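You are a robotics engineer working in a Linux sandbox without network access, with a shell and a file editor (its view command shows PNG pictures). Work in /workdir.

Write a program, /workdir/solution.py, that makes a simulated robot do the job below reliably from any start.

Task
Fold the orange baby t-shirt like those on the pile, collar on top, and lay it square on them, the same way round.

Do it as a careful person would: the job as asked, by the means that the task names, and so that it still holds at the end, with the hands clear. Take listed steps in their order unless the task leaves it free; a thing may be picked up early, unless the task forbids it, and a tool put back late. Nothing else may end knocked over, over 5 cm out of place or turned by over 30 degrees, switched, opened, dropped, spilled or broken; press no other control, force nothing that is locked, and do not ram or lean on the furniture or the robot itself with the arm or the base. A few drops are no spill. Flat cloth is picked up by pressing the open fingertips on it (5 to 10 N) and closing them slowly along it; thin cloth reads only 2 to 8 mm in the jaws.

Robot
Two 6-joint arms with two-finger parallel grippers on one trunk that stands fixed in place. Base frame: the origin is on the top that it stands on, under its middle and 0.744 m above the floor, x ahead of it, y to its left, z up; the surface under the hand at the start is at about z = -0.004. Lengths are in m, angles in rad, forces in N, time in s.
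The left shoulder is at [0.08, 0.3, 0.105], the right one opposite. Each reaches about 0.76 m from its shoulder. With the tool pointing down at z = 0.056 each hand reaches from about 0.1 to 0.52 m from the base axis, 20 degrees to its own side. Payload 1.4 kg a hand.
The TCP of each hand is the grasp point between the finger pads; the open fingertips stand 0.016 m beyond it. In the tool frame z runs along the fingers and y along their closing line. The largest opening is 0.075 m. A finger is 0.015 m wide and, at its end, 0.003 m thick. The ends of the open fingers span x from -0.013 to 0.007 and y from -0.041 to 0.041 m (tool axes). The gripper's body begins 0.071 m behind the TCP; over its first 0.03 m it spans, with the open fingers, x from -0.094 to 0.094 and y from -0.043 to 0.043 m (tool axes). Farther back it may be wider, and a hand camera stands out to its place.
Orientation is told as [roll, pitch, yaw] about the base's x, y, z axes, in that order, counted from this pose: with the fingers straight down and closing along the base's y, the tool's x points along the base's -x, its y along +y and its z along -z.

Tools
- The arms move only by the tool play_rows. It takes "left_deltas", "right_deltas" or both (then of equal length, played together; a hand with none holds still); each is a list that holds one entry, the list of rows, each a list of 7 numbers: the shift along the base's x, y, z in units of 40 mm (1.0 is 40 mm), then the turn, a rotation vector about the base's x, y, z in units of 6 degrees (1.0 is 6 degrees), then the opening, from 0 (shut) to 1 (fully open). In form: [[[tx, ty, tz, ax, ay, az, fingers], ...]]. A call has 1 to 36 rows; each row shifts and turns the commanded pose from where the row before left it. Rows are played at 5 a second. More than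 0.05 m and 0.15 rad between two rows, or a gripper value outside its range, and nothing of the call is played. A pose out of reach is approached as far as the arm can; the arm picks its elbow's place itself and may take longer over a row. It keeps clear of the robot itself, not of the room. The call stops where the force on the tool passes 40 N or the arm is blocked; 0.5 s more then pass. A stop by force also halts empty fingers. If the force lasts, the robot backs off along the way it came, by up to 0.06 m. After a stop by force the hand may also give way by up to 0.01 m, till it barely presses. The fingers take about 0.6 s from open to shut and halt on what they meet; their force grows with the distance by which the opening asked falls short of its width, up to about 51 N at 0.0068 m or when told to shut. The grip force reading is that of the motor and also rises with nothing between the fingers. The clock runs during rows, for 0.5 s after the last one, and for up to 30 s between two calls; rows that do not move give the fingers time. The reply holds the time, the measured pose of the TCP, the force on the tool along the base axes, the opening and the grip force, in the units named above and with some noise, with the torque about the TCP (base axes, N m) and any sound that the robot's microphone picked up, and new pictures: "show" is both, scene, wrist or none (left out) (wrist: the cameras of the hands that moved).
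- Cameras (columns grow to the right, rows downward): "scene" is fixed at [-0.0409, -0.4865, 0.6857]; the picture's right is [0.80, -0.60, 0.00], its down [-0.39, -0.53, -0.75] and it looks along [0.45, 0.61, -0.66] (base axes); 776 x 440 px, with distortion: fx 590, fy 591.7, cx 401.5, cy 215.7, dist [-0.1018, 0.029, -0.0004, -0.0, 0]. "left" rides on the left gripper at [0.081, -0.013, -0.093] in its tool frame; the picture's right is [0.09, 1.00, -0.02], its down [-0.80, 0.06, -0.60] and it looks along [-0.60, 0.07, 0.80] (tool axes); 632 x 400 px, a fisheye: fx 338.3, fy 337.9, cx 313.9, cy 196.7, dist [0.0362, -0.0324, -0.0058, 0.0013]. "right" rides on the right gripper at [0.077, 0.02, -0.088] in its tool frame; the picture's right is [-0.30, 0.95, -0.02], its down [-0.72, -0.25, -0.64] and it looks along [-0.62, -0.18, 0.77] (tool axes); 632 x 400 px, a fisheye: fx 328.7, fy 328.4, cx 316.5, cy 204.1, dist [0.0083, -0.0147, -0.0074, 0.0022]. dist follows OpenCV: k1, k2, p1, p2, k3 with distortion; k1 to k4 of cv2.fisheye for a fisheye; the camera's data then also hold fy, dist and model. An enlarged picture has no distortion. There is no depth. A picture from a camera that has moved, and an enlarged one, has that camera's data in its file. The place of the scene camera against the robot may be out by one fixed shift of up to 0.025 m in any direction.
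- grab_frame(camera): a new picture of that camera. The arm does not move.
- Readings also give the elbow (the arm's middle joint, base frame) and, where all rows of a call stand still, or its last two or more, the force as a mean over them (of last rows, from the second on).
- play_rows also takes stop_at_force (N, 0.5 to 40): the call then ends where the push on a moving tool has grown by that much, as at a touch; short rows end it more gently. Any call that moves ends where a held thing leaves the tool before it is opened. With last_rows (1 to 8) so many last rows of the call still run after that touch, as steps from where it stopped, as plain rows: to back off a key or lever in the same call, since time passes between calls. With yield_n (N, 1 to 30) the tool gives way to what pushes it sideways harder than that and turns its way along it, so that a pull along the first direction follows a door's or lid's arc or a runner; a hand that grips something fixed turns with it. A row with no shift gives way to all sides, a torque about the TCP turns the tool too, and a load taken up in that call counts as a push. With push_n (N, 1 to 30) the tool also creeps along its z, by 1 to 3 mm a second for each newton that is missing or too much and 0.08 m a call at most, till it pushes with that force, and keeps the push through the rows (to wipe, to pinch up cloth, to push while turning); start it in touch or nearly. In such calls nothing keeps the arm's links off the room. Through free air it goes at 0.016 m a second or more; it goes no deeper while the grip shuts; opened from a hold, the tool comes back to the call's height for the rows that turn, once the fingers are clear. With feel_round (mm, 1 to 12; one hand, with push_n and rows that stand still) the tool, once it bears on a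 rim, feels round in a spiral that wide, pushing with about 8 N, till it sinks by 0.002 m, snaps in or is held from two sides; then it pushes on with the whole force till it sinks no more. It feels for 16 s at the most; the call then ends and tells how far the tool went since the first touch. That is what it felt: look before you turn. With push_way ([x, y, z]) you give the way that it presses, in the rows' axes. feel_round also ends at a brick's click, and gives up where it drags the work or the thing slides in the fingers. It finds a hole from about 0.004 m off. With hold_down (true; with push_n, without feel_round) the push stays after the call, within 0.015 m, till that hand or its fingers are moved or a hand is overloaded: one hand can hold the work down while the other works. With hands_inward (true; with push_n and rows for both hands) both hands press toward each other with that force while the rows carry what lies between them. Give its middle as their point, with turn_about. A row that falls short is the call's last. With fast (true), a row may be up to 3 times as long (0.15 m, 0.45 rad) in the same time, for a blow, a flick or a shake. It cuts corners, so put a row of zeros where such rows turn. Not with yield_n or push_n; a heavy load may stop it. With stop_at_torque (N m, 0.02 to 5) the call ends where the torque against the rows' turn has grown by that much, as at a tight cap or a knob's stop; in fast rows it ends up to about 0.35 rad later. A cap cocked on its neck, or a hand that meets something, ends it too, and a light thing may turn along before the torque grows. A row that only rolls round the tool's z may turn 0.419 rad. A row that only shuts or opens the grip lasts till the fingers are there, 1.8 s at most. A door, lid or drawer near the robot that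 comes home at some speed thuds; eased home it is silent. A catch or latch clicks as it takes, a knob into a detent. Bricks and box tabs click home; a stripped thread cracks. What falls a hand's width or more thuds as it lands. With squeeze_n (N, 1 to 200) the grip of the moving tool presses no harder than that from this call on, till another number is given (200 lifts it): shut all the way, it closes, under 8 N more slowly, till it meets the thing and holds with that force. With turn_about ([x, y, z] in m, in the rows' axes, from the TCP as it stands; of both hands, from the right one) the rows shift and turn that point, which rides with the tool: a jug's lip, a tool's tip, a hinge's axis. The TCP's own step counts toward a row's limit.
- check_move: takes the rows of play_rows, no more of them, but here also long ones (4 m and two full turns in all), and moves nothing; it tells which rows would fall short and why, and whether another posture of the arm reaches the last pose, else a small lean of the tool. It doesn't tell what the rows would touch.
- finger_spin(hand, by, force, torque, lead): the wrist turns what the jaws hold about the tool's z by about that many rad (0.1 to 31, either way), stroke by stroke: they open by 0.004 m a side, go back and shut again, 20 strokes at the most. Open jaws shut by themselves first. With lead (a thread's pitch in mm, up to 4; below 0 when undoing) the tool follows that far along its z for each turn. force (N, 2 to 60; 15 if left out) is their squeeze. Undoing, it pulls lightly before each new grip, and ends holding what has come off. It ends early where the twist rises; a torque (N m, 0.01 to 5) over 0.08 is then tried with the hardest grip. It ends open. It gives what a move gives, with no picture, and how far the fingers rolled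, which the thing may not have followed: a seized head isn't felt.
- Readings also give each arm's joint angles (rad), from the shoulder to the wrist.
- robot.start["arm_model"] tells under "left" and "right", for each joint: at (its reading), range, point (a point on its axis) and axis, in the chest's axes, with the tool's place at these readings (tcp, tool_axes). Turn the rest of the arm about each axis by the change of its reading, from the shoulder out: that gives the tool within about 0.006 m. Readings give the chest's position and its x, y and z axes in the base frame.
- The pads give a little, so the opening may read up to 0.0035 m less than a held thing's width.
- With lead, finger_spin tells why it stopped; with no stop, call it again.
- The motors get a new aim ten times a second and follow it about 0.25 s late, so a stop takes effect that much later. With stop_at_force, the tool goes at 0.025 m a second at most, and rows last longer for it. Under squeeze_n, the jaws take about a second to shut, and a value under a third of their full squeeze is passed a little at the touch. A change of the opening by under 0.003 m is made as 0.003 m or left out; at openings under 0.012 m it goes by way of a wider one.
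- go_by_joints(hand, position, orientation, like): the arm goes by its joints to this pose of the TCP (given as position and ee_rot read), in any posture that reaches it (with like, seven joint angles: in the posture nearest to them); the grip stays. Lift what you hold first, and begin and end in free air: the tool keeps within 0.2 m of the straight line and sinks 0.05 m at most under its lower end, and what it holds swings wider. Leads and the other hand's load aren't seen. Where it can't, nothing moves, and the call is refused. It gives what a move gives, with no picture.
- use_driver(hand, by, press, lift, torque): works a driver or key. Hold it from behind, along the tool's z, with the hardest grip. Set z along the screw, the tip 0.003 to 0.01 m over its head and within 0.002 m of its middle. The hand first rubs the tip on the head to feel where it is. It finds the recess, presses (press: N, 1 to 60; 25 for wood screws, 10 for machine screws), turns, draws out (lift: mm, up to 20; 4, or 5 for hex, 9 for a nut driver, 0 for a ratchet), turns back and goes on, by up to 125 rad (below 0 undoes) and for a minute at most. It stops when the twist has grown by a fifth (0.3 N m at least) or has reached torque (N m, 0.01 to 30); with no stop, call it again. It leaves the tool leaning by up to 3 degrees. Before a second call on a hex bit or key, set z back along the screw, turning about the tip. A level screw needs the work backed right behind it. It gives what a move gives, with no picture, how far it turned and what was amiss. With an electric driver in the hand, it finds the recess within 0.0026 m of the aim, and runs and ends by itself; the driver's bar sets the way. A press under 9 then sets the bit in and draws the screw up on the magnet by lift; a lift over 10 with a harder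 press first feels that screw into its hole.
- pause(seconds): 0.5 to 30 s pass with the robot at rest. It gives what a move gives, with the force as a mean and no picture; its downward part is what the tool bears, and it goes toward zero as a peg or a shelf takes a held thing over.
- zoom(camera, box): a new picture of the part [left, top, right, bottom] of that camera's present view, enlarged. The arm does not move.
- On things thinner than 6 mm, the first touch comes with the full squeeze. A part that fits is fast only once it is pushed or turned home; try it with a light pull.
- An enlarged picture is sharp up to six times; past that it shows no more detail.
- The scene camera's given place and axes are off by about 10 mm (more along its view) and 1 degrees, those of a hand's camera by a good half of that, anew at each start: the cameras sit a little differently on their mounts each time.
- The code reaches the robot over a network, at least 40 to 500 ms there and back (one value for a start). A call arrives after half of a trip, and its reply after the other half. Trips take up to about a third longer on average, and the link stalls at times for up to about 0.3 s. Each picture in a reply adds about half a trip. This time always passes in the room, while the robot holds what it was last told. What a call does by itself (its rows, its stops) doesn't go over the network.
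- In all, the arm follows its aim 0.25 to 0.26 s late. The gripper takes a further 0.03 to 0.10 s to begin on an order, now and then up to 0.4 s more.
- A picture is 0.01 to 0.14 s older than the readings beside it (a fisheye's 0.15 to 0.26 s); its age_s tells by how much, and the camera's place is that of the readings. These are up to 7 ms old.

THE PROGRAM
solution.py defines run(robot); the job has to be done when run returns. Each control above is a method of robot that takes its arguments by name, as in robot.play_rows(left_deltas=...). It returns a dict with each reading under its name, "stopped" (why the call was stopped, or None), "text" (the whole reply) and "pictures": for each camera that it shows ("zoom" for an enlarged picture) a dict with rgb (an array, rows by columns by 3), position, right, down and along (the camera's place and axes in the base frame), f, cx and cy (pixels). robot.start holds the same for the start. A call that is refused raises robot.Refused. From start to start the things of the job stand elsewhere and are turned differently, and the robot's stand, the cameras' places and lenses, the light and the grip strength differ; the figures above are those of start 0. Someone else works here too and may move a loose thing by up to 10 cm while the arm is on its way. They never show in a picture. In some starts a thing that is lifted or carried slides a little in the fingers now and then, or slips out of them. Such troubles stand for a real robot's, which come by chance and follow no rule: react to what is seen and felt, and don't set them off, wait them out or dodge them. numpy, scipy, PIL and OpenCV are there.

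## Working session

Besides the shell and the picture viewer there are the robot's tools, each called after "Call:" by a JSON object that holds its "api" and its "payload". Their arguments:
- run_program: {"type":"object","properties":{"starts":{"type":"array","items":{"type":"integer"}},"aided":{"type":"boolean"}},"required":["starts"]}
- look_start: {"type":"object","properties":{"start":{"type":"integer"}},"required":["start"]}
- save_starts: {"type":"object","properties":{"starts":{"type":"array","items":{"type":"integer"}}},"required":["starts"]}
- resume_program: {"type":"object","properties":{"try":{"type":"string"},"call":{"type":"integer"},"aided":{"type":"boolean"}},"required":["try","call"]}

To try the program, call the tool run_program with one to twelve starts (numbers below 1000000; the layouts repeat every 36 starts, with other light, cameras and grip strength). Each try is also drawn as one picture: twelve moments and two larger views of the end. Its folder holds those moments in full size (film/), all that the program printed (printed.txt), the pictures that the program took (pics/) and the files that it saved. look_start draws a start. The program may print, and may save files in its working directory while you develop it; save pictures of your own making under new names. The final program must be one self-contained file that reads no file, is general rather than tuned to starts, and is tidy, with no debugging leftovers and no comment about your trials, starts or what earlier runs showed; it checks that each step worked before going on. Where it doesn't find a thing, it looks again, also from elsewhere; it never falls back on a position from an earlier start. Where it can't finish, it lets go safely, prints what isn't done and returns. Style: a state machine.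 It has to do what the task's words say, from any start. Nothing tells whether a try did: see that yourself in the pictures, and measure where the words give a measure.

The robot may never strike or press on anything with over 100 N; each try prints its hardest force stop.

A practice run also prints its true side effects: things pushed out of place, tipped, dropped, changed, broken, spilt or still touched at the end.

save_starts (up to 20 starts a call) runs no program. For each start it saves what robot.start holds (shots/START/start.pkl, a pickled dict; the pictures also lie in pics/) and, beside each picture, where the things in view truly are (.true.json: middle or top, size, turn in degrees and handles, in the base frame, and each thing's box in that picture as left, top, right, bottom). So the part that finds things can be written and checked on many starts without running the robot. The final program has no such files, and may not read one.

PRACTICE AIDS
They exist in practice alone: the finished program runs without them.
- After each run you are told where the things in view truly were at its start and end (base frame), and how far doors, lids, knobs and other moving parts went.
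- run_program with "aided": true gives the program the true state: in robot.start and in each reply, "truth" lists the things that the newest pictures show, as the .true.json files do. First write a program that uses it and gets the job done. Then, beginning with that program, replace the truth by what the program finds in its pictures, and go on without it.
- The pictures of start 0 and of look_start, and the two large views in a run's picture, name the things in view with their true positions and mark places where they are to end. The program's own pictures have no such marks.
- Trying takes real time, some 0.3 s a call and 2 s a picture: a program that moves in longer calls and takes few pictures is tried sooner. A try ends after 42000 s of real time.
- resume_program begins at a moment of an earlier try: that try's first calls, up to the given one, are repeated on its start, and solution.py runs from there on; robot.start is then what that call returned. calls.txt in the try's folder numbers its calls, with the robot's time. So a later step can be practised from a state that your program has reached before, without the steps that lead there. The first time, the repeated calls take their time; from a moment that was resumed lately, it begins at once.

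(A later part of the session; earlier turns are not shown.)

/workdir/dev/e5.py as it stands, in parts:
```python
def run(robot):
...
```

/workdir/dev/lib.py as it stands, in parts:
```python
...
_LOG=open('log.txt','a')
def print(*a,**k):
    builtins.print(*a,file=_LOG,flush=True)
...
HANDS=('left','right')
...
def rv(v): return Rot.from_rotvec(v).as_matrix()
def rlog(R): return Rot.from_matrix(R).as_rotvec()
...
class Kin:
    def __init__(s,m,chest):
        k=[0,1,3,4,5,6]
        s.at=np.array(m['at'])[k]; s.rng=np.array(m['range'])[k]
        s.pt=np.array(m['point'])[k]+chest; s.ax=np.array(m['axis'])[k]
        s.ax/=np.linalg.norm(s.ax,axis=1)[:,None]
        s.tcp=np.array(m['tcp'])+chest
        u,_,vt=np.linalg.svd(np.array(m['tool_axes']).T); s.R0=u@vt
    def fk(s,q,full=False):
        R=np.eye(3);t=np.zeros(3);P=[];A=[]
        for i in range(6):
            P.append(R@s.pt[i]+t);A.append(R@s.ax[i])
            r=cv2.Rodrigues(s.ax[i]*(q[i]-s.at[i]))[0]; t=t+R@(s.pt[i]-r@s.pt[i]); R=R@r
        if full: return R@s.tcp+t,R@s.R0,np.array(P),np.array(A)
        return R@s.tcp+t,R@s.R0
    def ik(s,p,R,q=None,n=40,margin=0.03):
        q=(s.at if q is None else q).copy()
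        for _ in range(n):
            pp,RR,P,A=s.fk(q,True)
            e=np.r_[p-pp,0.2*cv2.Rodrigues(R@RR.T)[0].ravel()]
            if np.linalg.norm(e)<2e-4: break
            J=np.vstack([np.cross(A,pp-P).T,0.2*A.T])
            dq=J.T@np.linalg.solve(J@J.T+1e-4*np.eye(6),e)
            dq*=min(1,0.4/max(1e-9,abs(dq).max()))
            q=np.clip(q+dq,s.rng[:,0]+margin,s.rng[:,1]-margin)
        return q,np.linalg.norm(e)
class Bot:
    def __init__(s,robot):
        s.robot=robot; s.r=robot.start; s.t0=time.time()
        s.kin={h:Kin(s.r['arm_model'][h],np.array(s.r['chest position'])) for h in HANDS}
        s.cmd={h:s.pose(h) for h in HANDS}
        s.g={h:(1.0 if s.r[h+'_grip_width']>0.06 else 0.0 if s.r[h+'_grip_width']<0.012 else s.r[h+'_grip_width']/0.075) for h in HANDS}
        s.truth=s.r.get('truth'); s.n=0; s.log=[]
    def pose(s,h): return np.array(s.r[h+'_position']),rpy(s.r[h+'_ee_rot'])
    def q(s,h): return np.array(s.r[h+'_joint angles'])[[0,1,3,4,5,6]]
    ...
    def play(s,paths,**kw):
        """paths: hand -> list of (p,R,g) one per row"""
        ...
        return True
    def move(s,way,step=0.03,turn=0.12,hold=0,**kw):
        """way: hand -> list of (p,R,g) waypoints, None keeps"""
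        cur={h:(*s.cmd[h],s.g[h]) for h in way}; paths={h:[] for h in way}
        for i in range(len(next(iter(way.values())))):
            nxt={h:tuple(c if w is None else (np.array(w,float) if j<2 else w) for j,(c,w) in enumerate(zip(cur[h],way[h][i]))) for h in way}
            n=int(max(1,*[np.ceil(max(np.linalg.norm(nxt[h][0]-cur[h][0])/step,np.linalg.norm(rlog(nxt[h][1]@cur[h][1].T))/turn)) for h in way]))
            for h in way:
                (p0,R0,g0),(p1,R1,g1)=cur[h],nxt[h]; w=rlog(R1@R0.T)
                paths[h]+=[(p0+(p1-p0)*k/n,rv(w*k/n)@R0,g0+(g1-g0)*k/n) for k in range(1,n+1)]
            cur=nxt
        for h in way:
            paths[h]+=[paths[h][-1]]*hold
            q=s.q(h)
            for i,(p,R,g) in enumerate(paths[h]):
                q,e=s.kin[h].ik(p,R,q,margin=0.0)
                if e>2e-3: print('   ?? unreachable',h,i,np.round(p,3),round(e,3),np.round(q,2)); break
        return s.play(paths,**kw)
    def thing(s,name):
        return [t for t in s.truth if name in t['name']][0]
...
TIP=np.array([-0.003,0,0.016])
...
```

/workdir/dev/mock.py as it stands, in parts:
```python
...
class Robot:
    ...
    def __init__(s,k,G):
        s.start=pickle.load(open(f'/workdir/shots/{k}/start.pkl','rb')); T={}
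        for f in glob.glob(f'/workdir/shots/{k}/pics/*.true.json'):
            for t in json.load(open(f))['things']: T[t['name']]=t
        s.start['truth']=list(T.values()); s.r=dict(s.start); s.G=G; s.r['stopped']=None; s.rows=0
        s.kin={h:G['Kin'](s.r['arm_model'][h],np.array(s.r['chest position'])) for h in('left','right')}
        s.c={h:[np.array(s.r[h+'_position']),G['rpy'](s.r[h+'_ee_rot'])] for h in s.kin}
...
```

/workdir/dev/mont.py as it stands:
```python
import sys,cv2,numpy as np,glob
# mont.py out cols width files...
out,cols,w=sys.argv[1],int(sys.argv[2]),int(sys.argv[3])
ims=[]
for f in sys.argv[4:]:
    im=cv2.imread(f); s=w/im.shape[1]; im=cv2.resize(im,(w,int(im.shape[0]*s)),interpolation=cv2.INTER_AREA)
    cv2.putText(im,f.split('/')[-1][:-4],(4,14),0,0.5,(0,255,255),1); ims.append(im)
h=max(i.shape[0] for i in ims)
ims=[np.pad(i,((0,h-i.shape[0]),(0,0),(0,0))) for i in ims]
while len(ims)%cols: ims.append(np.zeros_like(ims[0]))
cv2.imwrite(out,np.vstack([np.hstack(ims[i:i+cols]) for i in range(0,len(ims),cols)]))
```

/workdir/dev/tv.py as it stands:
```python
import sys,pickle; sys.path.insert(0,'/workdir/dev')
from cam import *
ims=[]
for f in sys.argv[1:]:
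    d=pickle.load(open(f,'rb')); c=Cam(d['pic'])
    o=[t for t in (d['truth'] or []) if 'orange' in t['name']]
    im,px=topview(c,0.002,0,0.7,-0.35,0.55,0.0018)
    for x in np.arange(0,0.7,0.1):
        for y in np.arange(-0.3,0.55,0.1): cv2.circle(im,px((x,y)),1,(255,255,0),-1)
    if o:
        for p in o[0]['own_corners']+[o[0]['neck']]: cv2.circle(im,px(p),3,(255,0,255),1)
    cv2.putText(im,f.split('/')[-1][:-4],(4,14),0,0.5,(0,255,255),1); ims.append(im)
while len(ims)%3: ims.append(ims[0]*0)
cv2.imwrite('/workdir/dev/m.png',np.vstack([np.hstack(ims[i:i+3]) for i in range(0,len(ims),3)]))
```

```bash
cd /workdir; python - <<'E'
s=open('dev/lib.py').read()
a=s.index("    def ik(s,p,R"); e=s.index("class Bot")
s=s[:a]+'''    def _raw(s,p,R):
        w=p+R@s.wt-s.pt[1]*[0,0,1]-s.pt[0]*[1,1,0]; az=np.arctan2(w[...,1],w[...,0]); c,n=np.cos(az),np.sin(az)
        M=np.stack([c[...,None]*R[...,0,:]+n[...,None]*R[...,1,:],c[...,None]*R[...,1,:]-n[...,None]*R[...,0,:],R[...,2,:]],-2)
        d=-M[...,2]; th=np.arctan2(d[...,0],d[...,2]); ph=-np.arcsin(np.clip(d[...,1],-1,1))
        roll=np.arctan2(-M[...,1,0],M[...,1,1])
        x=np.hypot(w[...,0],w[...,1])-s.l0+s.l3*np.sin(th); z=w[...,2]+s.l3*np.cos(th); r=np.hypot(x,z)
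        ca=np.clip((r*r+s.l1**2-s.l2**2)/(2*r*s.l1),-1,1); a1=np.arctan2(x,z)-np.arccos(ca)
        a2=np.arccos(np.clip((r*r-s.l1**2-s.l2**2)/(2*s.l1*s.l2),-1,1))
        return np.stack([az,a1,a2,th-a1-a2,ph,roll],-1)*s.sg
    def setup(s):
        n=np.cross(s.ax[4],s.ax[5]); w=np.linalg.solve(np.array([s.ax[4],-s.ax[5],n]).T,s.pt[5]-s.pt[4]); w=s.pt[4]+w[0]*s.ax[4]
        s.wt=s.R0.T@(w-s.tcp); d=lambda a,b: np.linalg.norm(np.cross(a-b,s.ax[1]))
        s.l0=np.hypot(*(s.pt[1]-s.pt[0])[:2]); s.l1=d(s.pt[1],s.pt[2]); s.l2=d(s.pt[2],s.pt[3]); s.l3=d(s.pt[3],w)
        s.sg=np.array([np.sign(s.ax[0,2]),1,1,1,np.sign(s.ax[4,0]),np.sign(s.ax[5,2])]); s.off=s.at-s._raw(s.tcp,s.R0)
    def solve(s,p,R): return s._raw(np.asarray(p,float),np.asarray(R,float))+s.off
    def room(s,p,R):
        q=s.solve(p,R); return np.minimum(q-s.rng[:,0],s.rng[:,1]-q).min(-1)
    def ik(s,p,R,q=None,margin=0.03):
        return s.solve(p,R),max(0,margin-s.room(p,R))
'''+s[e:]
s=s.replace("s.R0=u@vt\n","s.R0=u@vt; s.setup()\n")
# make every row reachable by leaning outward about the fingertips
a=s.index("        for h in way:\n            paths[h]+=[paths[h][-1]]*hold"); e=s.index("        return s.play(paths,**kw)")
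s=s[:a]+'''        if fix:
            for h in way: paths[h]=s.reachable(h,paths[h])
            paths=s.refine(paths)
        for h in way:
            paths[h]+=[paths[h][-1]]*hold
            for i,(p,R,g) in enumerate(paths[h]):
                q,e=s.kin[h].ik(p,R,margin=0.0)
                if e>0: print('   ?? unreachable',h,i,np.round(p,3),round(e,3),np.round(q,2)); break
'''+s[e:]
s=s.replace("def move(s,way,step=0.03,turn=0.12,hold=0,**kw):","def move(s,way,step=0.03,turn=0.12,hold=0,fix=True,**kw):")
s=s.replace("    def thing(s,name):",'''    def reachable(s,h,path,margin=0.04):
        tips=np.array([p+R@TIP for p,R,g in path]); Rs=np.array([R for p,R,g in path])
        d=tips[:,:2]-s.kin[h].pt[0,:2]; ax=np.c_[d[:,1],-d[:,0],0*d[:,0]]/np.hypot(*d.T)[:,None]
        L=np.radians(np.arange(0,70,1.5)); R=Rot.from_rotvec((ax[:,None]*L[:,None]).reshape(-1,3)).as_matrix().reshape(len(d),len(L),3,3)@Rs[:,None]
        room=np.minimum(s.kin[h].room(tips[:,None]-R@TIP,R),margin); need=L[room.argmax(1)]; i=np.arange(len(d))
        need=np.max(need[None,:]-np.radians(5)*abs(i[:,None]-i[None,:]),1)
        R=Rot.from_rotvec(ax*need[:,None]).as_matrix()@Rs
        return [(t-r@TIP,r,w[2]) for t,r,w in zip(tips,R,path)]
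    def refine(s,paths):
        out={h:[] for h in paths}; cur={h:(*s.cmd[h],s.g[h]) for h in paths}
        for i in range(len(next(iter(paths.values())))):
            n=int(max(1,*[np.ceil(max(np.linalg.norm(paths[h][i][0]-cur[h][0])/0.049,np.linalg.norm(rlog(paths[h][i][1]@cur[h][1].T))/0.148)) for h in paths]))
            for h in paths:
                (p0,R0,g0),(p1,R1,g1)=cur[h],paths[h][i]; w=rlog(R1@R0.T)
                out[h]+=[(p0+(p1-p0)*k/n,rv(w*k/n)@R0,g0+(g1-g0)*k/n) for k in range(1,n+1)]; cur[h]=paths[h][i]
        return out
    def thing(s,name):''')
open('dev/lib.py','w').write(s)
E
cd /tmp; python - <<'E'
import pickle,numpy as np
exec(open('/workdir/dev/lib.py').read().replace("def print(","def print2("))
d=pickle.load(open('/workdir/shots/0/start.pkl','rb'))
rng=np.random.default_rng(0)
for h in HANDS:
    k=Kin(d['arm_model'][h],np.array(d['chest position'])); E=[]
    for i in range(200):
        q=k.at+rng.uniform(-1,1,6)*[1,.5,.6,.8,.8,1.9]; E.append(abs(k.solve(*k.fk(q))-q))
    print(np.percentile(E,95,axis=0),k.l0,k.l1,k.l2,k.l3,k.wt,k.off)
E
cd /workdir; cat dev/lib.py dev/lib2.py dev/e5.py > solution.py; time python dev/mock.py 34 0 4 28 5 32 26 7 6 25 35 20
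```

```text
[6.75238313e-05 2.82142580e-04 6.18079756e-04 3.94097495e-04
 8.94351411e-05 6.87725679e-05] 0.02000224987345174 0.2640041195146698 0.2522163084185749 0.07401171500210255 [-4.40459746e-02  4.96668773e-05 -1.66284325e-01] [-1.47222803e-05 -3.51124785e-04  2.40753492e-01  2.90125797e+00
  1.57079209e+00  9.32688643e-05]
[8.53827904e-05 4.05909585e-05 6.52002861e-05 1.45759458e-04
 1.56706735e-04 1.13232720e-04] 0.020000999975001255 0.26402594492666687 0.2522002746585396 0.07395199394291922 [-4.40196353e-02  3.85177261e-05 -1.66306722e-01] [-1.61391230e-04 -6.62402011e-05  2.40278779e-01  2.90145807e+00
  1.57068391e+00 -9.89233721e-05]
34 37.4 
0 37.6 
4 37.4 
28 37.0 
5 23.2 
32 23.0 
26 23.0 
7 23.8 
6 24.0 
25 23.4 
35 37.6 
20 23.2 
real	0m3.665s
user	0m3.543s
sys	0m0.173s
```

Call:
{"api": "run_program", "payload": {"starts": [34,0,4,28,5,32,26,7,6,25,35,20], "aided": true}}

```text
start 34: the program crashed; ended at 5 s after 4 calls; force stops 0; side effects: none; picture: runs/010_start34/film.png
truly, at the start (base frame, m): orange baby t-shirt middle [0.332, -0.011, -0.001], its own corners (two of the hem, then the upper outer ends) [[0.527, -0.125, -0.001], [0.498, 0.143, 0.001], [0.221, 0.187, 0.0], [0.267, -0.228, 0.0]], the middle of its top edge [0.172, -0.029, -0.001], 100% lying open; folded blue baby t-shirt middle [0.32, 0.349, 0.047], turned 110.0 degrees; folded yellow baby t-shirt middle [0.318, 0.339, 0.027], turned 111.0 degrees; folded green baby t-shirt middle [0.321, 0.347, 0.007], turned 109.0 degrees
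truly, at the end (base frame, m): orange baby t-shirt middle [0.332, -0.011, -0.001], its own corners (two of the hem, then the upper outer ends) [[0.527, -0.125, -0.001], [0.498, 0.143, 0.001], [0.221, 0.187, 0.0], [0.267, -0.228, 0.0]], the middle of its top edge [0.172, -0.029, -0.001], 100% lying open; folded yellow baby t-shirt middle [0.318, 0.339, 0.027], turned 111.0 degrees; folded blue baby t-shirt middle [0.32, 0.349, 0.047], turned 110.0 degrees; folded green baby t-shirt middle [0.321, 0.347, 0.007], turned 109.0 degrees
Traceback (most recent call last):
  File "solution.py", line 249, in run
    S=grab(sg,'s%d'%sg)
  File "solution.py", line 241, in grab
    pinch3(b,tg,Rs,tag=tag)
    ~~~~~~^^^^^^^^^^^^^^^^^
  File "solution.py", line 195, in pinch3
    b.play({h:[(*goal[h],op)]*2+[(goal[h][0]+[0.0003*(i%2),0,0],goal[h][1],g) for i,g in enumerate(np.r_[np.linspace(op,0,nshut+1)[1:],0],1)] for h in tg})
    ~~~~~~^^^^^^^^^^^^^^^^^^^^^^^^^^^^^^^^^^^^^^^^^^^^^^^^^^^^^^^^^^^^^^^^^^^^^^^^^^^^^^^^^^^^^^^^^^^^^^^^^^^^^^^^^^^^^^^^^^^^^^^^^^^^^^^^^^^^^^^^^^^^^^^^^
  File "solution.py", line 79, in play
    s.r=s.robot.play_rows(**args,**kw)
        ~~~~~~~~~~~~~~~~~^^^^^^^^^^^^^
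Refused: row 1 steps farther than a row can; nothing moved

start 0: the program crashed; ended at 5 s after 4 calls; force stops 0; side effects: none; picture: runs/010_start0/film.png
truly, at the start (base frame, m): orange baby t-shirt middle [0.314, -0.034, -0.002], its own corners (two of the hem, then the upper outer ends) [[0.501, -0.161, -0.002], [0.489, 0.108, 0.0], [0.217, 0.171, -0.001], [0.235, -0.247, -0.001]], the middle of its top edge [0.153, -0.041, -0.002], 100% lying open; folded blue baby t-shirt middle [0.328, 0.35, 0.046], turned 108.0 degrees; folded yellow baby t-shirt middle [0.325, 0.339, 0.026], turned 109.0 degrees; folded green baby t-shirt middle [0.328, 0.347, 0.006], turned 107.0 degrees
truly, at the end (base frame, m): orange baby t-shirt middle [0.314, -0.034, -0.002], its own corners (two of the hem, then the upper outer ends) [[0.501, -0.161, -0.002], [0.489, 0.108, 0.0], [0.217, 0.171, -0.001], [0.235, -0.247, -0.001]], the middle of its top edge [0.153, -0.041, -0.002], 100% lying open; folded yellow baby t-shirt middle [0.325, 0.339, 0.026], turned 109.0 degrees; folded blue baby t-shirt middle [0.328, 0.35, 0.046], turned 108.0 degrees
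Traceback (most recent call last):
  File "solution.py", line 249, in run
    S=grab(sg,'s%d'%sg)
  File "solution.py", line 241, in grab
    pinch3(b,tg,Rs,tag=tag)
    ~~~~~~^^^^^^^^^^^^^^^^^
  File "solution.py", line 195, in pinch3
    b.play({h:[(*goal[h],op)]*2+[(goal[h][0]+[0.0003*(i%2),0,0],goal[h][1],g) for i,g in enumerate(np.r_[np.linspace(op,0,nshut+1)[1:],0],1)] for h in tg})
    ~~~~~~^^^^^^^^^^^^^^^^^^^^^^^^^^^^^^^^^^^^^^^^^^^^^^^^^^^^^^^^^^^^^^^^^^^^^^^^^^^^^^^^^^^^^^^^^^^^^^^^^^^^^^^^^^^^^^^^^^^^^^^^^^^^^^^^^^^^^^^^^^^^^^^^^
  File "solution.py", line 79, in play
    s.r=s.robot.play_rows(**args,**kw)
        ~~~~~~~~~~~~~~~~~^^^^^^^^^^^^^
Refused: row 1 steps farther than a row can; nothing moved

start 4: the program crashed; ended at 5 s after 4 calls; force stops 0; side effects: none; picture: runs/010_start4/film.png
truly, at the start (base frame, m): orange baby t-shirt middle [0.348, -0.004, -0.006], its own corners (two of the hem, then the upper outer ends) [[0.526, -0.144, -0.006], [0.534, 0.125, -0.004], [0.266, 0.207, -0.005], [0.254, -0.211, -0.005]], the middle of its top edge [0.187, 0.001, -0.006], 100% lying open; folded blue baby t-shirt middle [0.397, 0.419, 0.042], turned 105.0 degrees; folded yellow baby t-shirt middle [0.394, 0.409, 0.022], turned 106.0 degrees; folded green baby t-shirt middle [0.398, 0.416, 0.002], turned 104.0 degrees
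truly, at the end (base frame, m): orange baby t-shirt middle [0.348, -0.004, -0.006], its own corners (two of the hem, then the upper outer ends) [[0.526, -0.144, -0.006], [0.534, 0.125, -0.004], [0.266, 0.207, -0.005], [0.254, -0.211, -0.005]], the middle of its top edge [0.187, 0.001, -0.006], 100% lying open
Traceback (most recent call last):
  File "solution.py", line 249, in run
    S=grab(sg,'s%d'%sg)
  File "solution.py", line 241, in grab
    pinch3(b,tg,Rs,tag=tag)
    ~~~~~~^^^^^^^^^^^^^^^^^
  File "solution.py", line 195, in pinch3
    b.play({h:[(*goal[h],op)]*2+[(goal[h][0]+[0.0003*(i%2),0,0],goal[h][1],g) for i,g in enumerate(np.r_[np.linspace(op,0,nshut+1)[1:],0],1)] for h in tg})
    ~~~~~~^^^^^^^^^^^^^^^^^^^^^^^^^^^^^^^^^^^^^^^^^^^^^^^^^^^^^^^^^^^^^^^^^^^^^^^^^^^^^^^^^^^^^^^^^^^^^^^^^^^^^^^^^^^^^^^^^^^^^^^^^^^^^^^^^^^^^^^^^^^^^^^^^
  File "solution.py", line 79, in play
    s.r=s.robot.play_rows(**args,**kw)
        ~~~~~~~~~~~~~~~~~^^^^^^^^^^^^^
Refused: row 1 steps farther than a row can; nothing moved

start 28: the program crashed; ended at 6 s after 4 calls; force stops 0; side effects: none; picture: runs/010_start28/film.png
truly, at the start (base frame, m): orange baby t-shirt middle [0.268, -0.005, -0.001], its own corners (two of the hem, then the upper outer ends) [[0.475, -0.096, -0.001], [0.417, 0.166, 0.001], [0.137, 0.18, 0.0], [0.228, -0.228, 0.0]], the middle of its top edge [0.111, -0.04, -0.001], 100% lying open; folded blue baby t-shirt middle [0.404, 0.412, 0.047], turned 125.0 degrees; folded yellow baby t-shirt middle [0.405, 0.409, 0.027], turned 126.0 degrees; folded green baby t-shirt middle [0.406, 0.417, 0.007], turned 123.0 degrees
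truly, at the end (base frame, m): orange baby t-shirt middle [0.268, -0.005, -0.001], its own corners (two of the hem, then the upper outer ends) [[0.475, -0.096, -0.001], [0.417, 0.166, 0.001], [0.137, 0.18, 0.0], [0.228, -0.228, 0.0]], the middle of its top edge [0.111, -0.04, -0.001], 100% lying open
Traceback (most recent call last):
  File "solution.py", line 249, in run
    S=grab(sg,'s%d'%sg)
  File "solution.py", line 241, in grab
    pinch3(b,tg,Rs,tag=tag)
    ~~~~~~^^^^^^^^^^^^^^^^^
  File "solution.py", line 195, in pinch3
    b.play({h:[(*goal[h],op)]*2+[(goal[h][0]+[0.0003*(i%2),0,0],goal[h][1],g) for i,g in enumerate(np.r_[np.linspace(op,0,nshut+1)[1:],0],1)] for h in tg})
    ~~~~~~^^^^^^^^^^^^^^^^^^^^^^^^^^^^^^^^^^^^^^^^^^^^^^^^^^^^^^^^^^^^^^^^^^^^^^^^^^^^^^^^^^^^^^^^^^^^^^^^^^^^^^^^^^^^^^^^^^^^^^^^^^^^^^^^^^^^^^^^^^^^^^^^^
  File "solution.py", line 79, in play
    s.r=s.robot.play_rows(**args,**kw)
        ~~~~~~~~~~~~~~~~~^^^^^^^^^^^^^
Refused: row 1 steps farther than a row can; nothing moved

start 5: the program ran to its end; ended at 16 s after 18 calls; force stops 0; side effects: none; picture: runs/010_start5/film.png
truly, at the start (base frame, m): orange baby t-shirt middle [0.323, 0.02, -0.003], its own corners (two of the hem, then the upper outer ends) [[0.506, -0.113, -0.003], [0.503, 0.156, -0.001], [0.233, 0.229, -0.002], [0.237, -0.189, -0.002]], the middle of its top edge [0.162, 0.019, -0.003], 100% lying open; folded blue baby t-shirt middle [0.248, 0.405, 0.045], turned 122.0 degrees; folded yellow baby t-shirt middle [0.248, 0.399, 0.025], turned 123.0 degrees; folded green baby t-shirt middle [0.25, 0.406, 0.005], turned 120.0 degrees
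truly, at the end (base frame, m): orange baby t-shirt middle [0.323, 0.02, -0.003], its own corners (two of the hem, then the upper outer ends) [[0.506, -0.113, -0.003], [0.503, 0.156, -0.001], [0.233, 0.229, -0.002], [0.237, -0.189, -0.002]], the middle of its top edge [0.162, 0.019, -0.003], 100% lying open; folded blue baby t-shirt middle [0.248, 0.405, 0.045], turned 122.0 degrees; folded yellow baby t-shirt middle [0.248, 0.399, 0.025], turned 123.0 degrees; folded green baby t-shirt middle [0.25, 0.406, 0.005], turned 120.0 degrees

start 32: the program ran to its end; ended at 30 s after 18 calls; force stops 0; side effects: none; picture: runs/010_start32/film.png
truly, at the start (base frame, m): orange baby t-shirt middle [0.296, 0.015, -0.006], its own corners (two of the hem, then the upper outer ends) [[0.462, -0.139, -0.006], [0.491, 0.128, -0.003], [0.232, 0.232, -0.005], [0.185, -0.183, -0.005]], the middle of its top edge [0.136, 0.033, -0.006], 100% lying open; folded blue baby t-shirt middle [0.339, 0.296, 0.042], turned 82.0 degrees
truly, at the end (base frame, m): orange baby t-shirt middle [0.287, -0.031, -0.001], its own corners (two of the hem, then the upper outer ends) [[0.463, -0.077, -0.006], [0.471, -0.001, -0.006], [0.215, -0.038, -0.007], [0.196, 0.011, -0.001]], the middle of its top edge [0.13, -0.016, -0.006], 54% lying open; folded blue baby t-shirt middle [0.339, 0.296, 0.042], turned 82.0 degrees; folded yellow baby t-shirt middle [0.335, 0.301, 0.022], turned 83.0 degrees; folded green baby t-shirt middle [0.342, 0.306, 0.002], turned 80.0 degrees

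start 26: the program ran to its end; ended at 28 s after 18 calls; force stops 0; side effects: none; picture: runs/010_start26/film.png
truly, at the start (base frame, m): orange baby t-shirt middle [0.306, 0.033, -0.002], its own corners (two of the hem, then the upper outer ends) [[0.521, -0.039, -0.002], [0.438, 0.217, 0.0], [0.159, 0.205, -0.001], [0.287, -0.192, -0.001]], the middle of its top edge [0.153, -0.016, -0.002], 100% lying open; folded blue baby t-shirt middle [0.251, 0.464, 0.046], turned 82.0 degrees; folded yellow baby t-shirt middle [0.246, 0.469, 0.026], turned 83.0 degrees; folded green baby t-shirt middle [0.253, 0.474, 0.006], turned 81.0 degrees
truly, at the end (base frame, m): orange baby t-shirt middle [0.299, 0.053, 0.003], its own corners (two of the hem, then the upper outer ends) [[0.476, 0.076, -0.003], [0.454, 0.148, -0.003], [0.225, -0.014, 0.004], [0.238, 0.039, -0.003]], the middle of its top edge [0.147, 0.007, -0.002], 58% lying open; folded blue baby t-shirt middle [0.251, 0.464, 0.046], turned 82.0 degrees; folded yellow baby t-shirt middle [0.246, 0.469, 0.026], turned 83.0 degrees; folded green baby t-shirt middle [0.253, 0.474, 0.006], turned 81.0 degrees

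start 7: the program ran to its end; ended at 30 s after 18 calls; force stops 0; side effects: none; picture: runs/010_start7/film.png
truly, at the start (base frame, m): orange baby t-shirt middle [0.278, -0.045, 0.002], its own corners (two of the hem, then the upper outer ends) [[0.464, -0.174, 0.001], [0.456, 0.095, 0.004], [0.184, 0.161, 0.002], [0.197, -0.257, 0.003]], the middle of its top edge [0.117, -0.051, 0.001], 100% lying open; folded blue baby t-shirt middle [0.312, 0.329, 0.049], turned 128.0 degrees; folded yellow baby t-shirt middle [0.313, 0.325, 0.029], turned 129.0 degrees
truly, at the end (base frame, m): orange baby t-shirt middle [0.276, -0.031, 0.005], its own corners (two of the hem, then the upper outer ends) [[0.452, 0.074, 0.001], [0.45, -0.048, 0.006], [0.187, -0.009, 0.008], [0.202, 0.11, 0.0]], the middle of its top edge [0.117, -0.056, 0.001], 73% lying open; folded blue baby t-shirt middle [0.312, 0.329, 0.049], turned 128.0 degrees; folded yellow baby t-shirt middle [0.313, 0.325, 0.029], turned 129.0 degrees; folded green baby t-shirt middle [0.314, 0.333, 0.009], turned 126.0 degrees

start 6: the program ran to its end; ended at 34 s after 18 calls; force stops 0; side effects: none; picture: runs/010_start6/film.png
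truly, at the start (base frame, m): orange baby t-shirt middle [0.347, 0.028, -0.004], its own corners (two of the hem, then the upper outer ends) [[0.513, -0.125, -0.004], [0.542, 0.142, -0.002], [0.282, 0.245, -0.003], [0.237, -0.17, -0.003]], the middle of its top edge [0.187, 0.045, -0.005], 100% lying open; folded blue baby t-shirt middle [0.393, 0.396, 0.044], turned 78.0 degrees; folded yellow baby t-shirt middle [0.389, 0.401, 0.024], turned 79.0 degrees; folded green baby t-shirt middle [0.396, 0.406, 0.004], turned 76.0 degrees
truly, at the end (base frame, m): orange baby t-shirt middle [0.346, 0.01, -0.001], its own corners (two of the hem, then the upper outer ends) [[0.511, -0.079, 0.007], [0.541, 0.086, -0.002], [0.284, 0.2, -0.004], [0.236, -0.117, -0.005]], the middle of its top edge [0.185, 0.005, -0.005], 75% lying open; folded blue baby t-shirt middle [0.393, 0.396, 0.044], turned 78.0 degrees; folded yellow baby t-shirt middle [0.389, 0.401, 0.024], turned 79.0 degrees; folded green baby t-shirt middle [0.396, 0.406, 0.004], turned 76.0 degrees

start 25: the program ran to its end; ended at 31 s after 18 calls; force stops 0; side effects: none; picture: runs/010_start25/film.png
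truly, at the start (base frame, m): orange baby t-shirt middle [0.316, 0.02, -0.006], its own corners (two of the hem, then the upper outer ends) [[0.447, -0.165, -0.006], [0.531, 0.09, -0.004], [0.299, 0.246, -0.005], [0.167, -0.151, -0.005]], the middle of its top edge [0.164, 0.071, -0.007], 100% lying open; folded blue baby t-shirt middle [0.365, 0.418, 0.042], turned 90.0 degrees; folded yellow baby t-shirt middle [0.359, 0.409, 0.022], turned 91.0 degrees
truly, at the end (base frame, m): orange baby t-shirt middle [0.317, 0.026, -0.004], its own corners (two of the hem, then the upper outer ends) [[0.497, 0.005, -0.001], [0.452, -0.125, -0.007], [0.193, -0.113, -0.007], [0.225, 0.016, 0.002]], the middle of its top edge [0.173, 0.1, -0.007], 75% lying open; folded blue baby t-shirt middle [0.365, 0.418, 0.042], turned 90.0 degrees; folded yellow baby t-shirt middle [0.359, 0.409, 0.022], turned 91.0 degrees; folded green baby t-shirt middle [0.364, 0.417, 0.001], turned 88.0 degrees

start 35: the program crashed; ended at 29 s after 20 calls; force stops 0; side effects: none; picture: runs/010_start35/film.png
truly, at the start (base frame, m): orange baby t-shirt middle [0.265, 0.006, 0.001], its own corners (two of the hem, then the upper outer ends) [[0.433, -0.146, 0.001], [0.459, 0.122, 0.003], [0.198, 0.222, 0.002], [0.158, -0.194, 0.002]], the middle of its top edge [0.105, 0.021, 0.001], 100% lying open; folded blue baby t-shirt middle [0.301, 0.403, 0.049], turned 95.0 degrees; folded yellow baby t-shirt middle [0.296, 0.393, 0.029], turned 96.0 degrees; folded green baby t-shirt middle [0.301, 0.4, 0.009], turned 94.0 degrees
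truly, at the end (base frame, m): orange baby t-shirt middle [0.263, 0.011, 0.004], its own corners (two of the hem, then the upper outer ends) [[0.434, -0.084, 0.001], [0.456, 0.093, 0.002], [0.199, 0.207, 0.002], [0.182, 0.034, 0.001]], the middle of its top edge [0.102, 0.008, 0.001], 81% lying open; folded yellow baby t-shirt middle [0.296, 0.393, 0.029], turned 96.0 degrees; folded blue baby t-shirt middle [0.301, 0.403, 0.049], turned 95.0 degrees; folded green baby t-shirt middle [0.301, 0.4, 0.009], turned 94.0 degrees
Traceback (most recent call last):
  File "solution.py", line 249, in run
    S=grab(sg,'s%d'%sg)
  File "solution.py", line 241, in grab
    pinch3(b,tg,Rs,tag=tag)
    ~~~~~~^^^^^^^^^^^^^^^^^
  File "solution.py", line 195, in pinch3
    b.play({h:[(*goal[h],op)]*2+[(goal[h][0]+[0.0003*(i%2),0,0],goal[h][1],g) for i,g in enumerate(np.r_[np.linspace(op,0,nshut+1)[1:],0],1)] for h in tg})
    ~~~~~~^^^^^^^^^^^^^^^^^^^^^^^^^^^^^^^^^^^^^^^^^^^^^^^^^^^^^^^^^^^^^^^^^^^^^^^^^^^^^^^^^^^^^^^^^^^^^^^^^^^^^^^^^^^^^^^^^^^^^^^^^^^^^^^^^^^^^^^^^^^^^^^^^
  File "solution.py", line 79, in play
    s.r=s.robot.play_rows(**args,**kw)
        ~~~~~~~~~~~~~~~~~^^^^^^^^^^^^^
Refused: row 1 steps farther than a row can; nothing moved

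start 20: the program ran to its end; ended at 34 s after 18 calls; force stops 0; side effects: none; picture: runs/010_start20/film.png
truly, at the start (base frame, m): orange baby t-shirt middle [0.323, -0.058, -0.008], its own corners (two of the hem, then the upper outer ends) [[0.522, -0.166, -0.008], [0.484, 0.101, -0.006], [0.206, 0.137, -0.007], [0.265, -0.277, -0.007]], the middle of its top edge [0.163, -0.081, -0.008], 100% lying open; folded blue baby t-shirt middle [0.281, 0.366, 0.04], turned 119.0 degrees; folded yellow baby t-shirt middle [0.282, 0.363, 0.02], turned 120.0 degrees
truly, at the end (base frame, m): orange baby t-shirt middle [0.318, 0.017, -0.002], its own corners (two of the hem, then the upper outer ends) [[0.495, 0.029, -0.008], [0.477, 0.118, -0.008], [0.261, -0.052, -0.002], [0.264, -0.01, -0.009]], the middle of its top edge [0.161, -0.011, -0.008], 54% lying open; folded blue baby t-shirt middle [0.281, 0.366, 0.04], turned 119.0 degrees; folded yellow baby t-shirt middle [0.282, 0.363, 0.02], turned 120.0 degrees; folded green baby t-shirt middle [0.283, 0.369, 0.0], turned 117.0 degrees
```

```bash
cd /workdir; head -30 runs/010_start5/log.txt | cut -c1-170; grep -h "tip-target" runs/010_*/log.txt; grep -A2 -h "shut" runs/010_*/log.txt | grep -o "^   [lr]\| F=.* w=[0-9.]*" | paste - - - - ; python dev/tv.py runs/010_start{32,26,20,7,25,35}/*_fold_left.pkl
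```

```text
/workdir/runs/010_start5 5
s touch t=4.8 real=3 stop=None
   l p=[ 0.1889 -0.0394  0.0595] e=[0. 0. 0.] er=[0. 0. 0.] F=[-1.3, 2.7, 1.0] w=0.041 gf=0.1
   r p=[ 0.4808 -0.0686  0.0738] e=[0. 0. 0.] er=[0. 0. 0.] F=[-1.5, -0.8, 0.0] w=0.041 gf=0.1
   !! right hand out of reach, approached as far as the arm can: row 3 (row 3: the arm would meet the other arm; short by 0.006 m and 0.0 rad)
s shut t=5.5 real=3 stop=stopped in row 1 (left hand): the arm was blocked (arm near the other arm); the commanded pose is now the measured one
   l p=[ 0.1893 -0.0394  0.0597] e=[0. 0. 0.] er=[0. 0. 0.] F=[-0.1, -0.1, 0.0] w=0.041 gf=0.1
   r p=[ 0.481  -0.0691  0.0739] e=[0. 0. 0.] er=[0. 0. 0.] F=[-0.4, -0.2, 0.2] w=0.041 gf=0.1
   !! left hand out of reach, approached as far as the arm can: row 1 (row 1: the arm would meet the other arm; short by 0.037 m and 0.052 rad)
   !! right hand out of reach, approached as far as the arm can: row 1 (row 1: the arm would meet the other arm; short by 0.023 m and 0.07 rad)
   tip-target {'left': array([ 5.4, 21.3, 48.6]), 'right': array([-3.7, -9.9, 63.7])}
top t=7.2 real=5 stop=None
   l p=[ 0.1891 -0.0388  0.06  ] e=[0. 0. 0.] er=[0. 0. 0.] F=[-0.3, 0.0, -1.1] w=0.0 gf=31.6
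   r p=[ 0.4841 -0.0667  0.0882] e=[0. 0. 0.] er=[0. 0. 0.] F=[-3.2, -2.5, -0.9] w=0.0 gf=31.3
   !! left hand out of reach, approached as far as the arm can: row 1 (row 1: the arm would meet the other arm; short by 0.016 m and 0.0 rad)
   !! right hand out of reach, approached as far as the arm can: row 1 (row 1: the arm would meet the other arm; short by 0.01 m and 0.017 rad)
mid t=8.2 real=7 stop=stopped in row 1 (left hand): the arm was blocked (arm near the other arm); the commanded pose is now the measured one
   l p=[ 0.1892 -0.0386  0.0599] e=[0. 0. 0.] er=[0. 0. 0.] F=[0.6, -0.6, 0.8] w=0.0 gf=30.9
   r p=[ 0.4841 -0.0675  0.0913] e=[0. 0. 0.] er=[0. 0. 0.] F=[2.0, 0.7, 0.8] w=0.0 gf=31.0
   !! left hand out of reach, approached as far as the arm can: row 1 (row 1: the arm would meet the other arm; short by 0.011 m and 0.0 rad)
   !! right hand out of reach, approached as far as the arm can: row 1 (row 1: the arm would meet the other arm; short by 0.01 m and 0.017 rad)
down t=9.4 real=8 stop=None
   l p=[ 0.1832 -0.0465  0.0502] e=[0. 0. 0.] er=[0. 0. 0.] F=[-2.3, 3.8, -0.1] w=0.0 gf=31.5
   r p=[ 0.4822 -0.0706  0.0657] e=[0. 0. 0.] er=[0. 0. 0.] F=[3.9, 1.6, 1.0] w=0.0 gf=31.3
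   !! left hand out of reach, approached as far as the arm can: row 2 (row 2: the arm would meet the other arm; short by 0.007 m and 0.0 rad)
   !! right hand out of reach, approached as far as the arm can: row 2 (row 2: the arm would meet the other arm; short by 0.015 m and 0.052 rad)
fold {'centre': [0.323, 0.02, -0.003], 'corners': [[0.237, -0.189, -0.002], [0.506, -0.113, -0.003], [0.503, 0.156, -0.001], [0.233, 0.229, -0.002]], 'top_z': 0.004, 'own
[[343, -135, -3], [342, 135, -1], [73, 209, -2], [73, -209, -2], [0, 0, -3]]
   tip-target {'right': array([-0.2, -1.1,  5.1]), 'left': array([-1.1,  2.4,  3.2])}
   tip-target {'left': array([ 0.1, -1. ,  4.8]), 'right': array([-1.9, -3.4,  1.2])}
   tip-target {'right': array([-2. , -0.2,  6.3]), 'left': array([-0.8,  1. ,  1.1])}
   tip-target {'left': array([1.1, 6.4, 6. ]), 'right': array([-3.2, -3.5,  2.3])}
   tip-target {'left': array([-0.1,  0.3,  7.7]), 'right': array([0.2, 0. , 2.3])}
   tip-target {'left': array([ 5.4, 21.3, 48.6]), 'right': array([-3.7, -9.9, 63.7])}
   tip-target {'left': array([ 4.7, -8.3,  4.9]), 'right': array([-1.7, -0.3,  3.7])}
   tip-target {'right': array([ 0.3, -6.6,  0.5]), 'left': array([-0.7, -0.5,  3.6])}
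   r	 F=[-2.0, -0.3, 5.9] w=0.003	   l	 F=[-1.6, 2.4, 7.9] w=0.0033
   l	 F=[-0.4, 0.4, 7.1] w=0.0031	   r	 F=[-2.4, -0.6, 5.2] w=0.0031
   r	 F=[-1.3, -1.8, 7.5] w=0.003	   l	 F=[0.3, 1.3, 8.9] w=0.003
   l	 F=[0.0, -0.5, 7.9] w=0.0027	   r	 F=[-0.8, -0.3, 5.9] w=0.0027
   l	 F=[-0.4, 0.5, 4.5] w=0.0032	   r	 F=[0.3, 0.8, 6.8] w=0.0027
   l	 F=[-0.1, -0.1, 0.0] w=0.041	   r	 F=[-0.4, -0.2, 0.2] w=0.041
   l	 F=[1.7, 0.9, 10.4] w=0.0033	   r	 F=[-1.2, -0.3, 10.2] w=0.003
   r	 F=[0.0, -0.7, 7.2] w=0.0023	   l	 F=[2.4, -1.3, 7.3] w=0.003
```

View /workdir/dev/m.png

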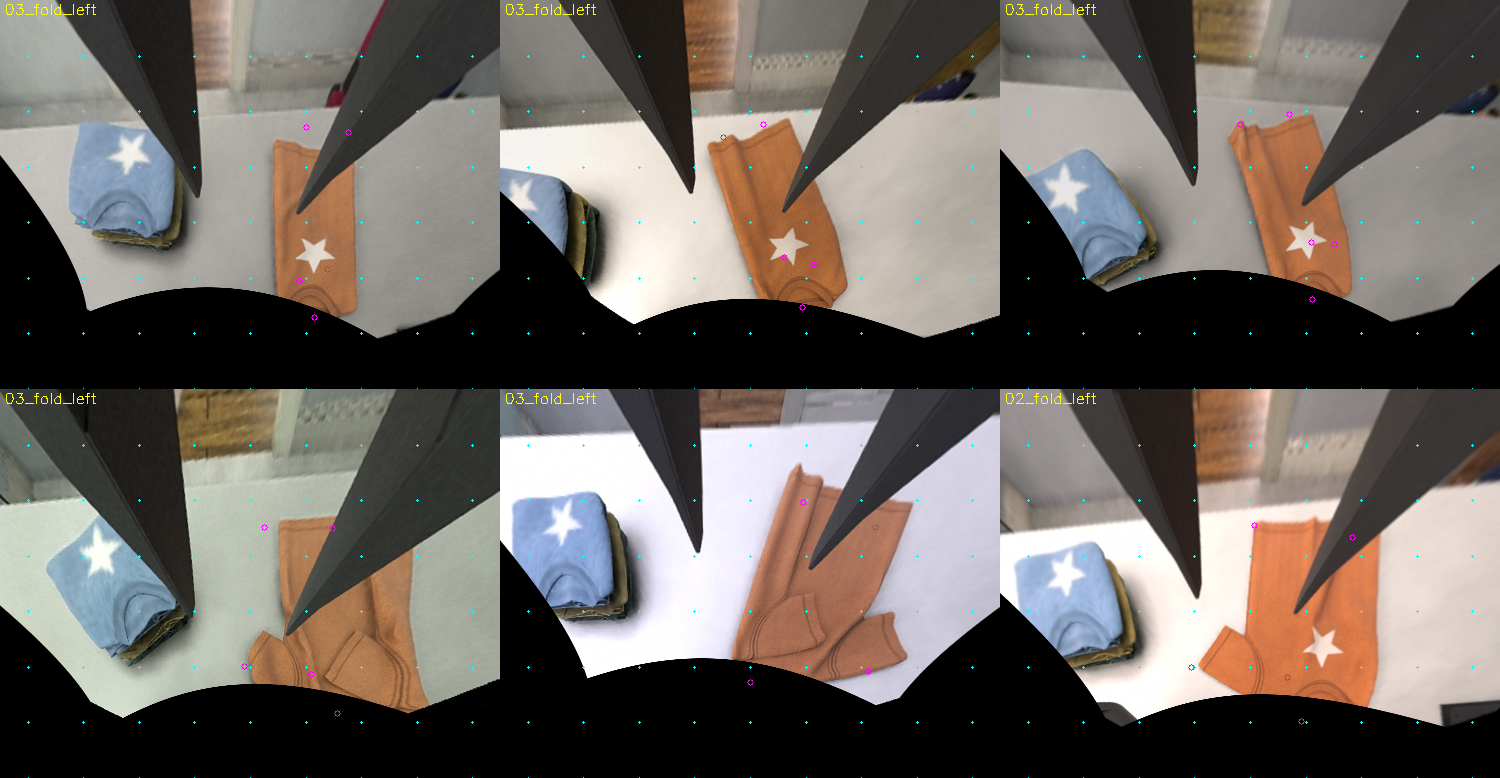

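```bash
cd /workdir
python dev/mont.py dev/m.png 3 560 runs/010_start32/0{0_top,1_mid,2_down}_scene.png runs/010_start26/0{0_top,1_mid,2_down}_scene.png runs/010_start{32,26,20}/03_fold_right.png; tail -1 runs/010_start{32,26,20}/log.txt; grep -A2 "^top\|^down" runs/010_start32/log.txt
```

```text
top t=14.4 real=151 stop=None
   l p=[ 0.1506 -0.032   0.306 ] e=[ 8.   1.3 -8.9] er=[ 1.  -1.6  0.5] F=[0.2, 1.5, -2.7] w=0.0027 gf=47.7
   r p=[ 0.4481 -0.0791  0.3007] e=[  1.9   2.2 -12. ] er=[-1.1  2.  -0.3] F=[-0.2, 0.2, -1.0] w=0.0027 gf=50.8
--
down t=20.8 real=243 stop=None
   l p=[ 0.1393 -0.0761  0.0247] e=[-0.9  5.1  1.7] er=[ 0.5  0.2 -0.7] F=[-0.5, 3.6, -1.3] w=0.0027 gf=47.8
   r p=[ 0.4424 -0.1099  0.0165] e=[-7.8  6.3 -6.5] er=[ 0.3  2.6 -0.5] F=[3.7, 2.4, 0.9] w=0.0027 gf=50.3tail: option used in invalid context -- 1
```

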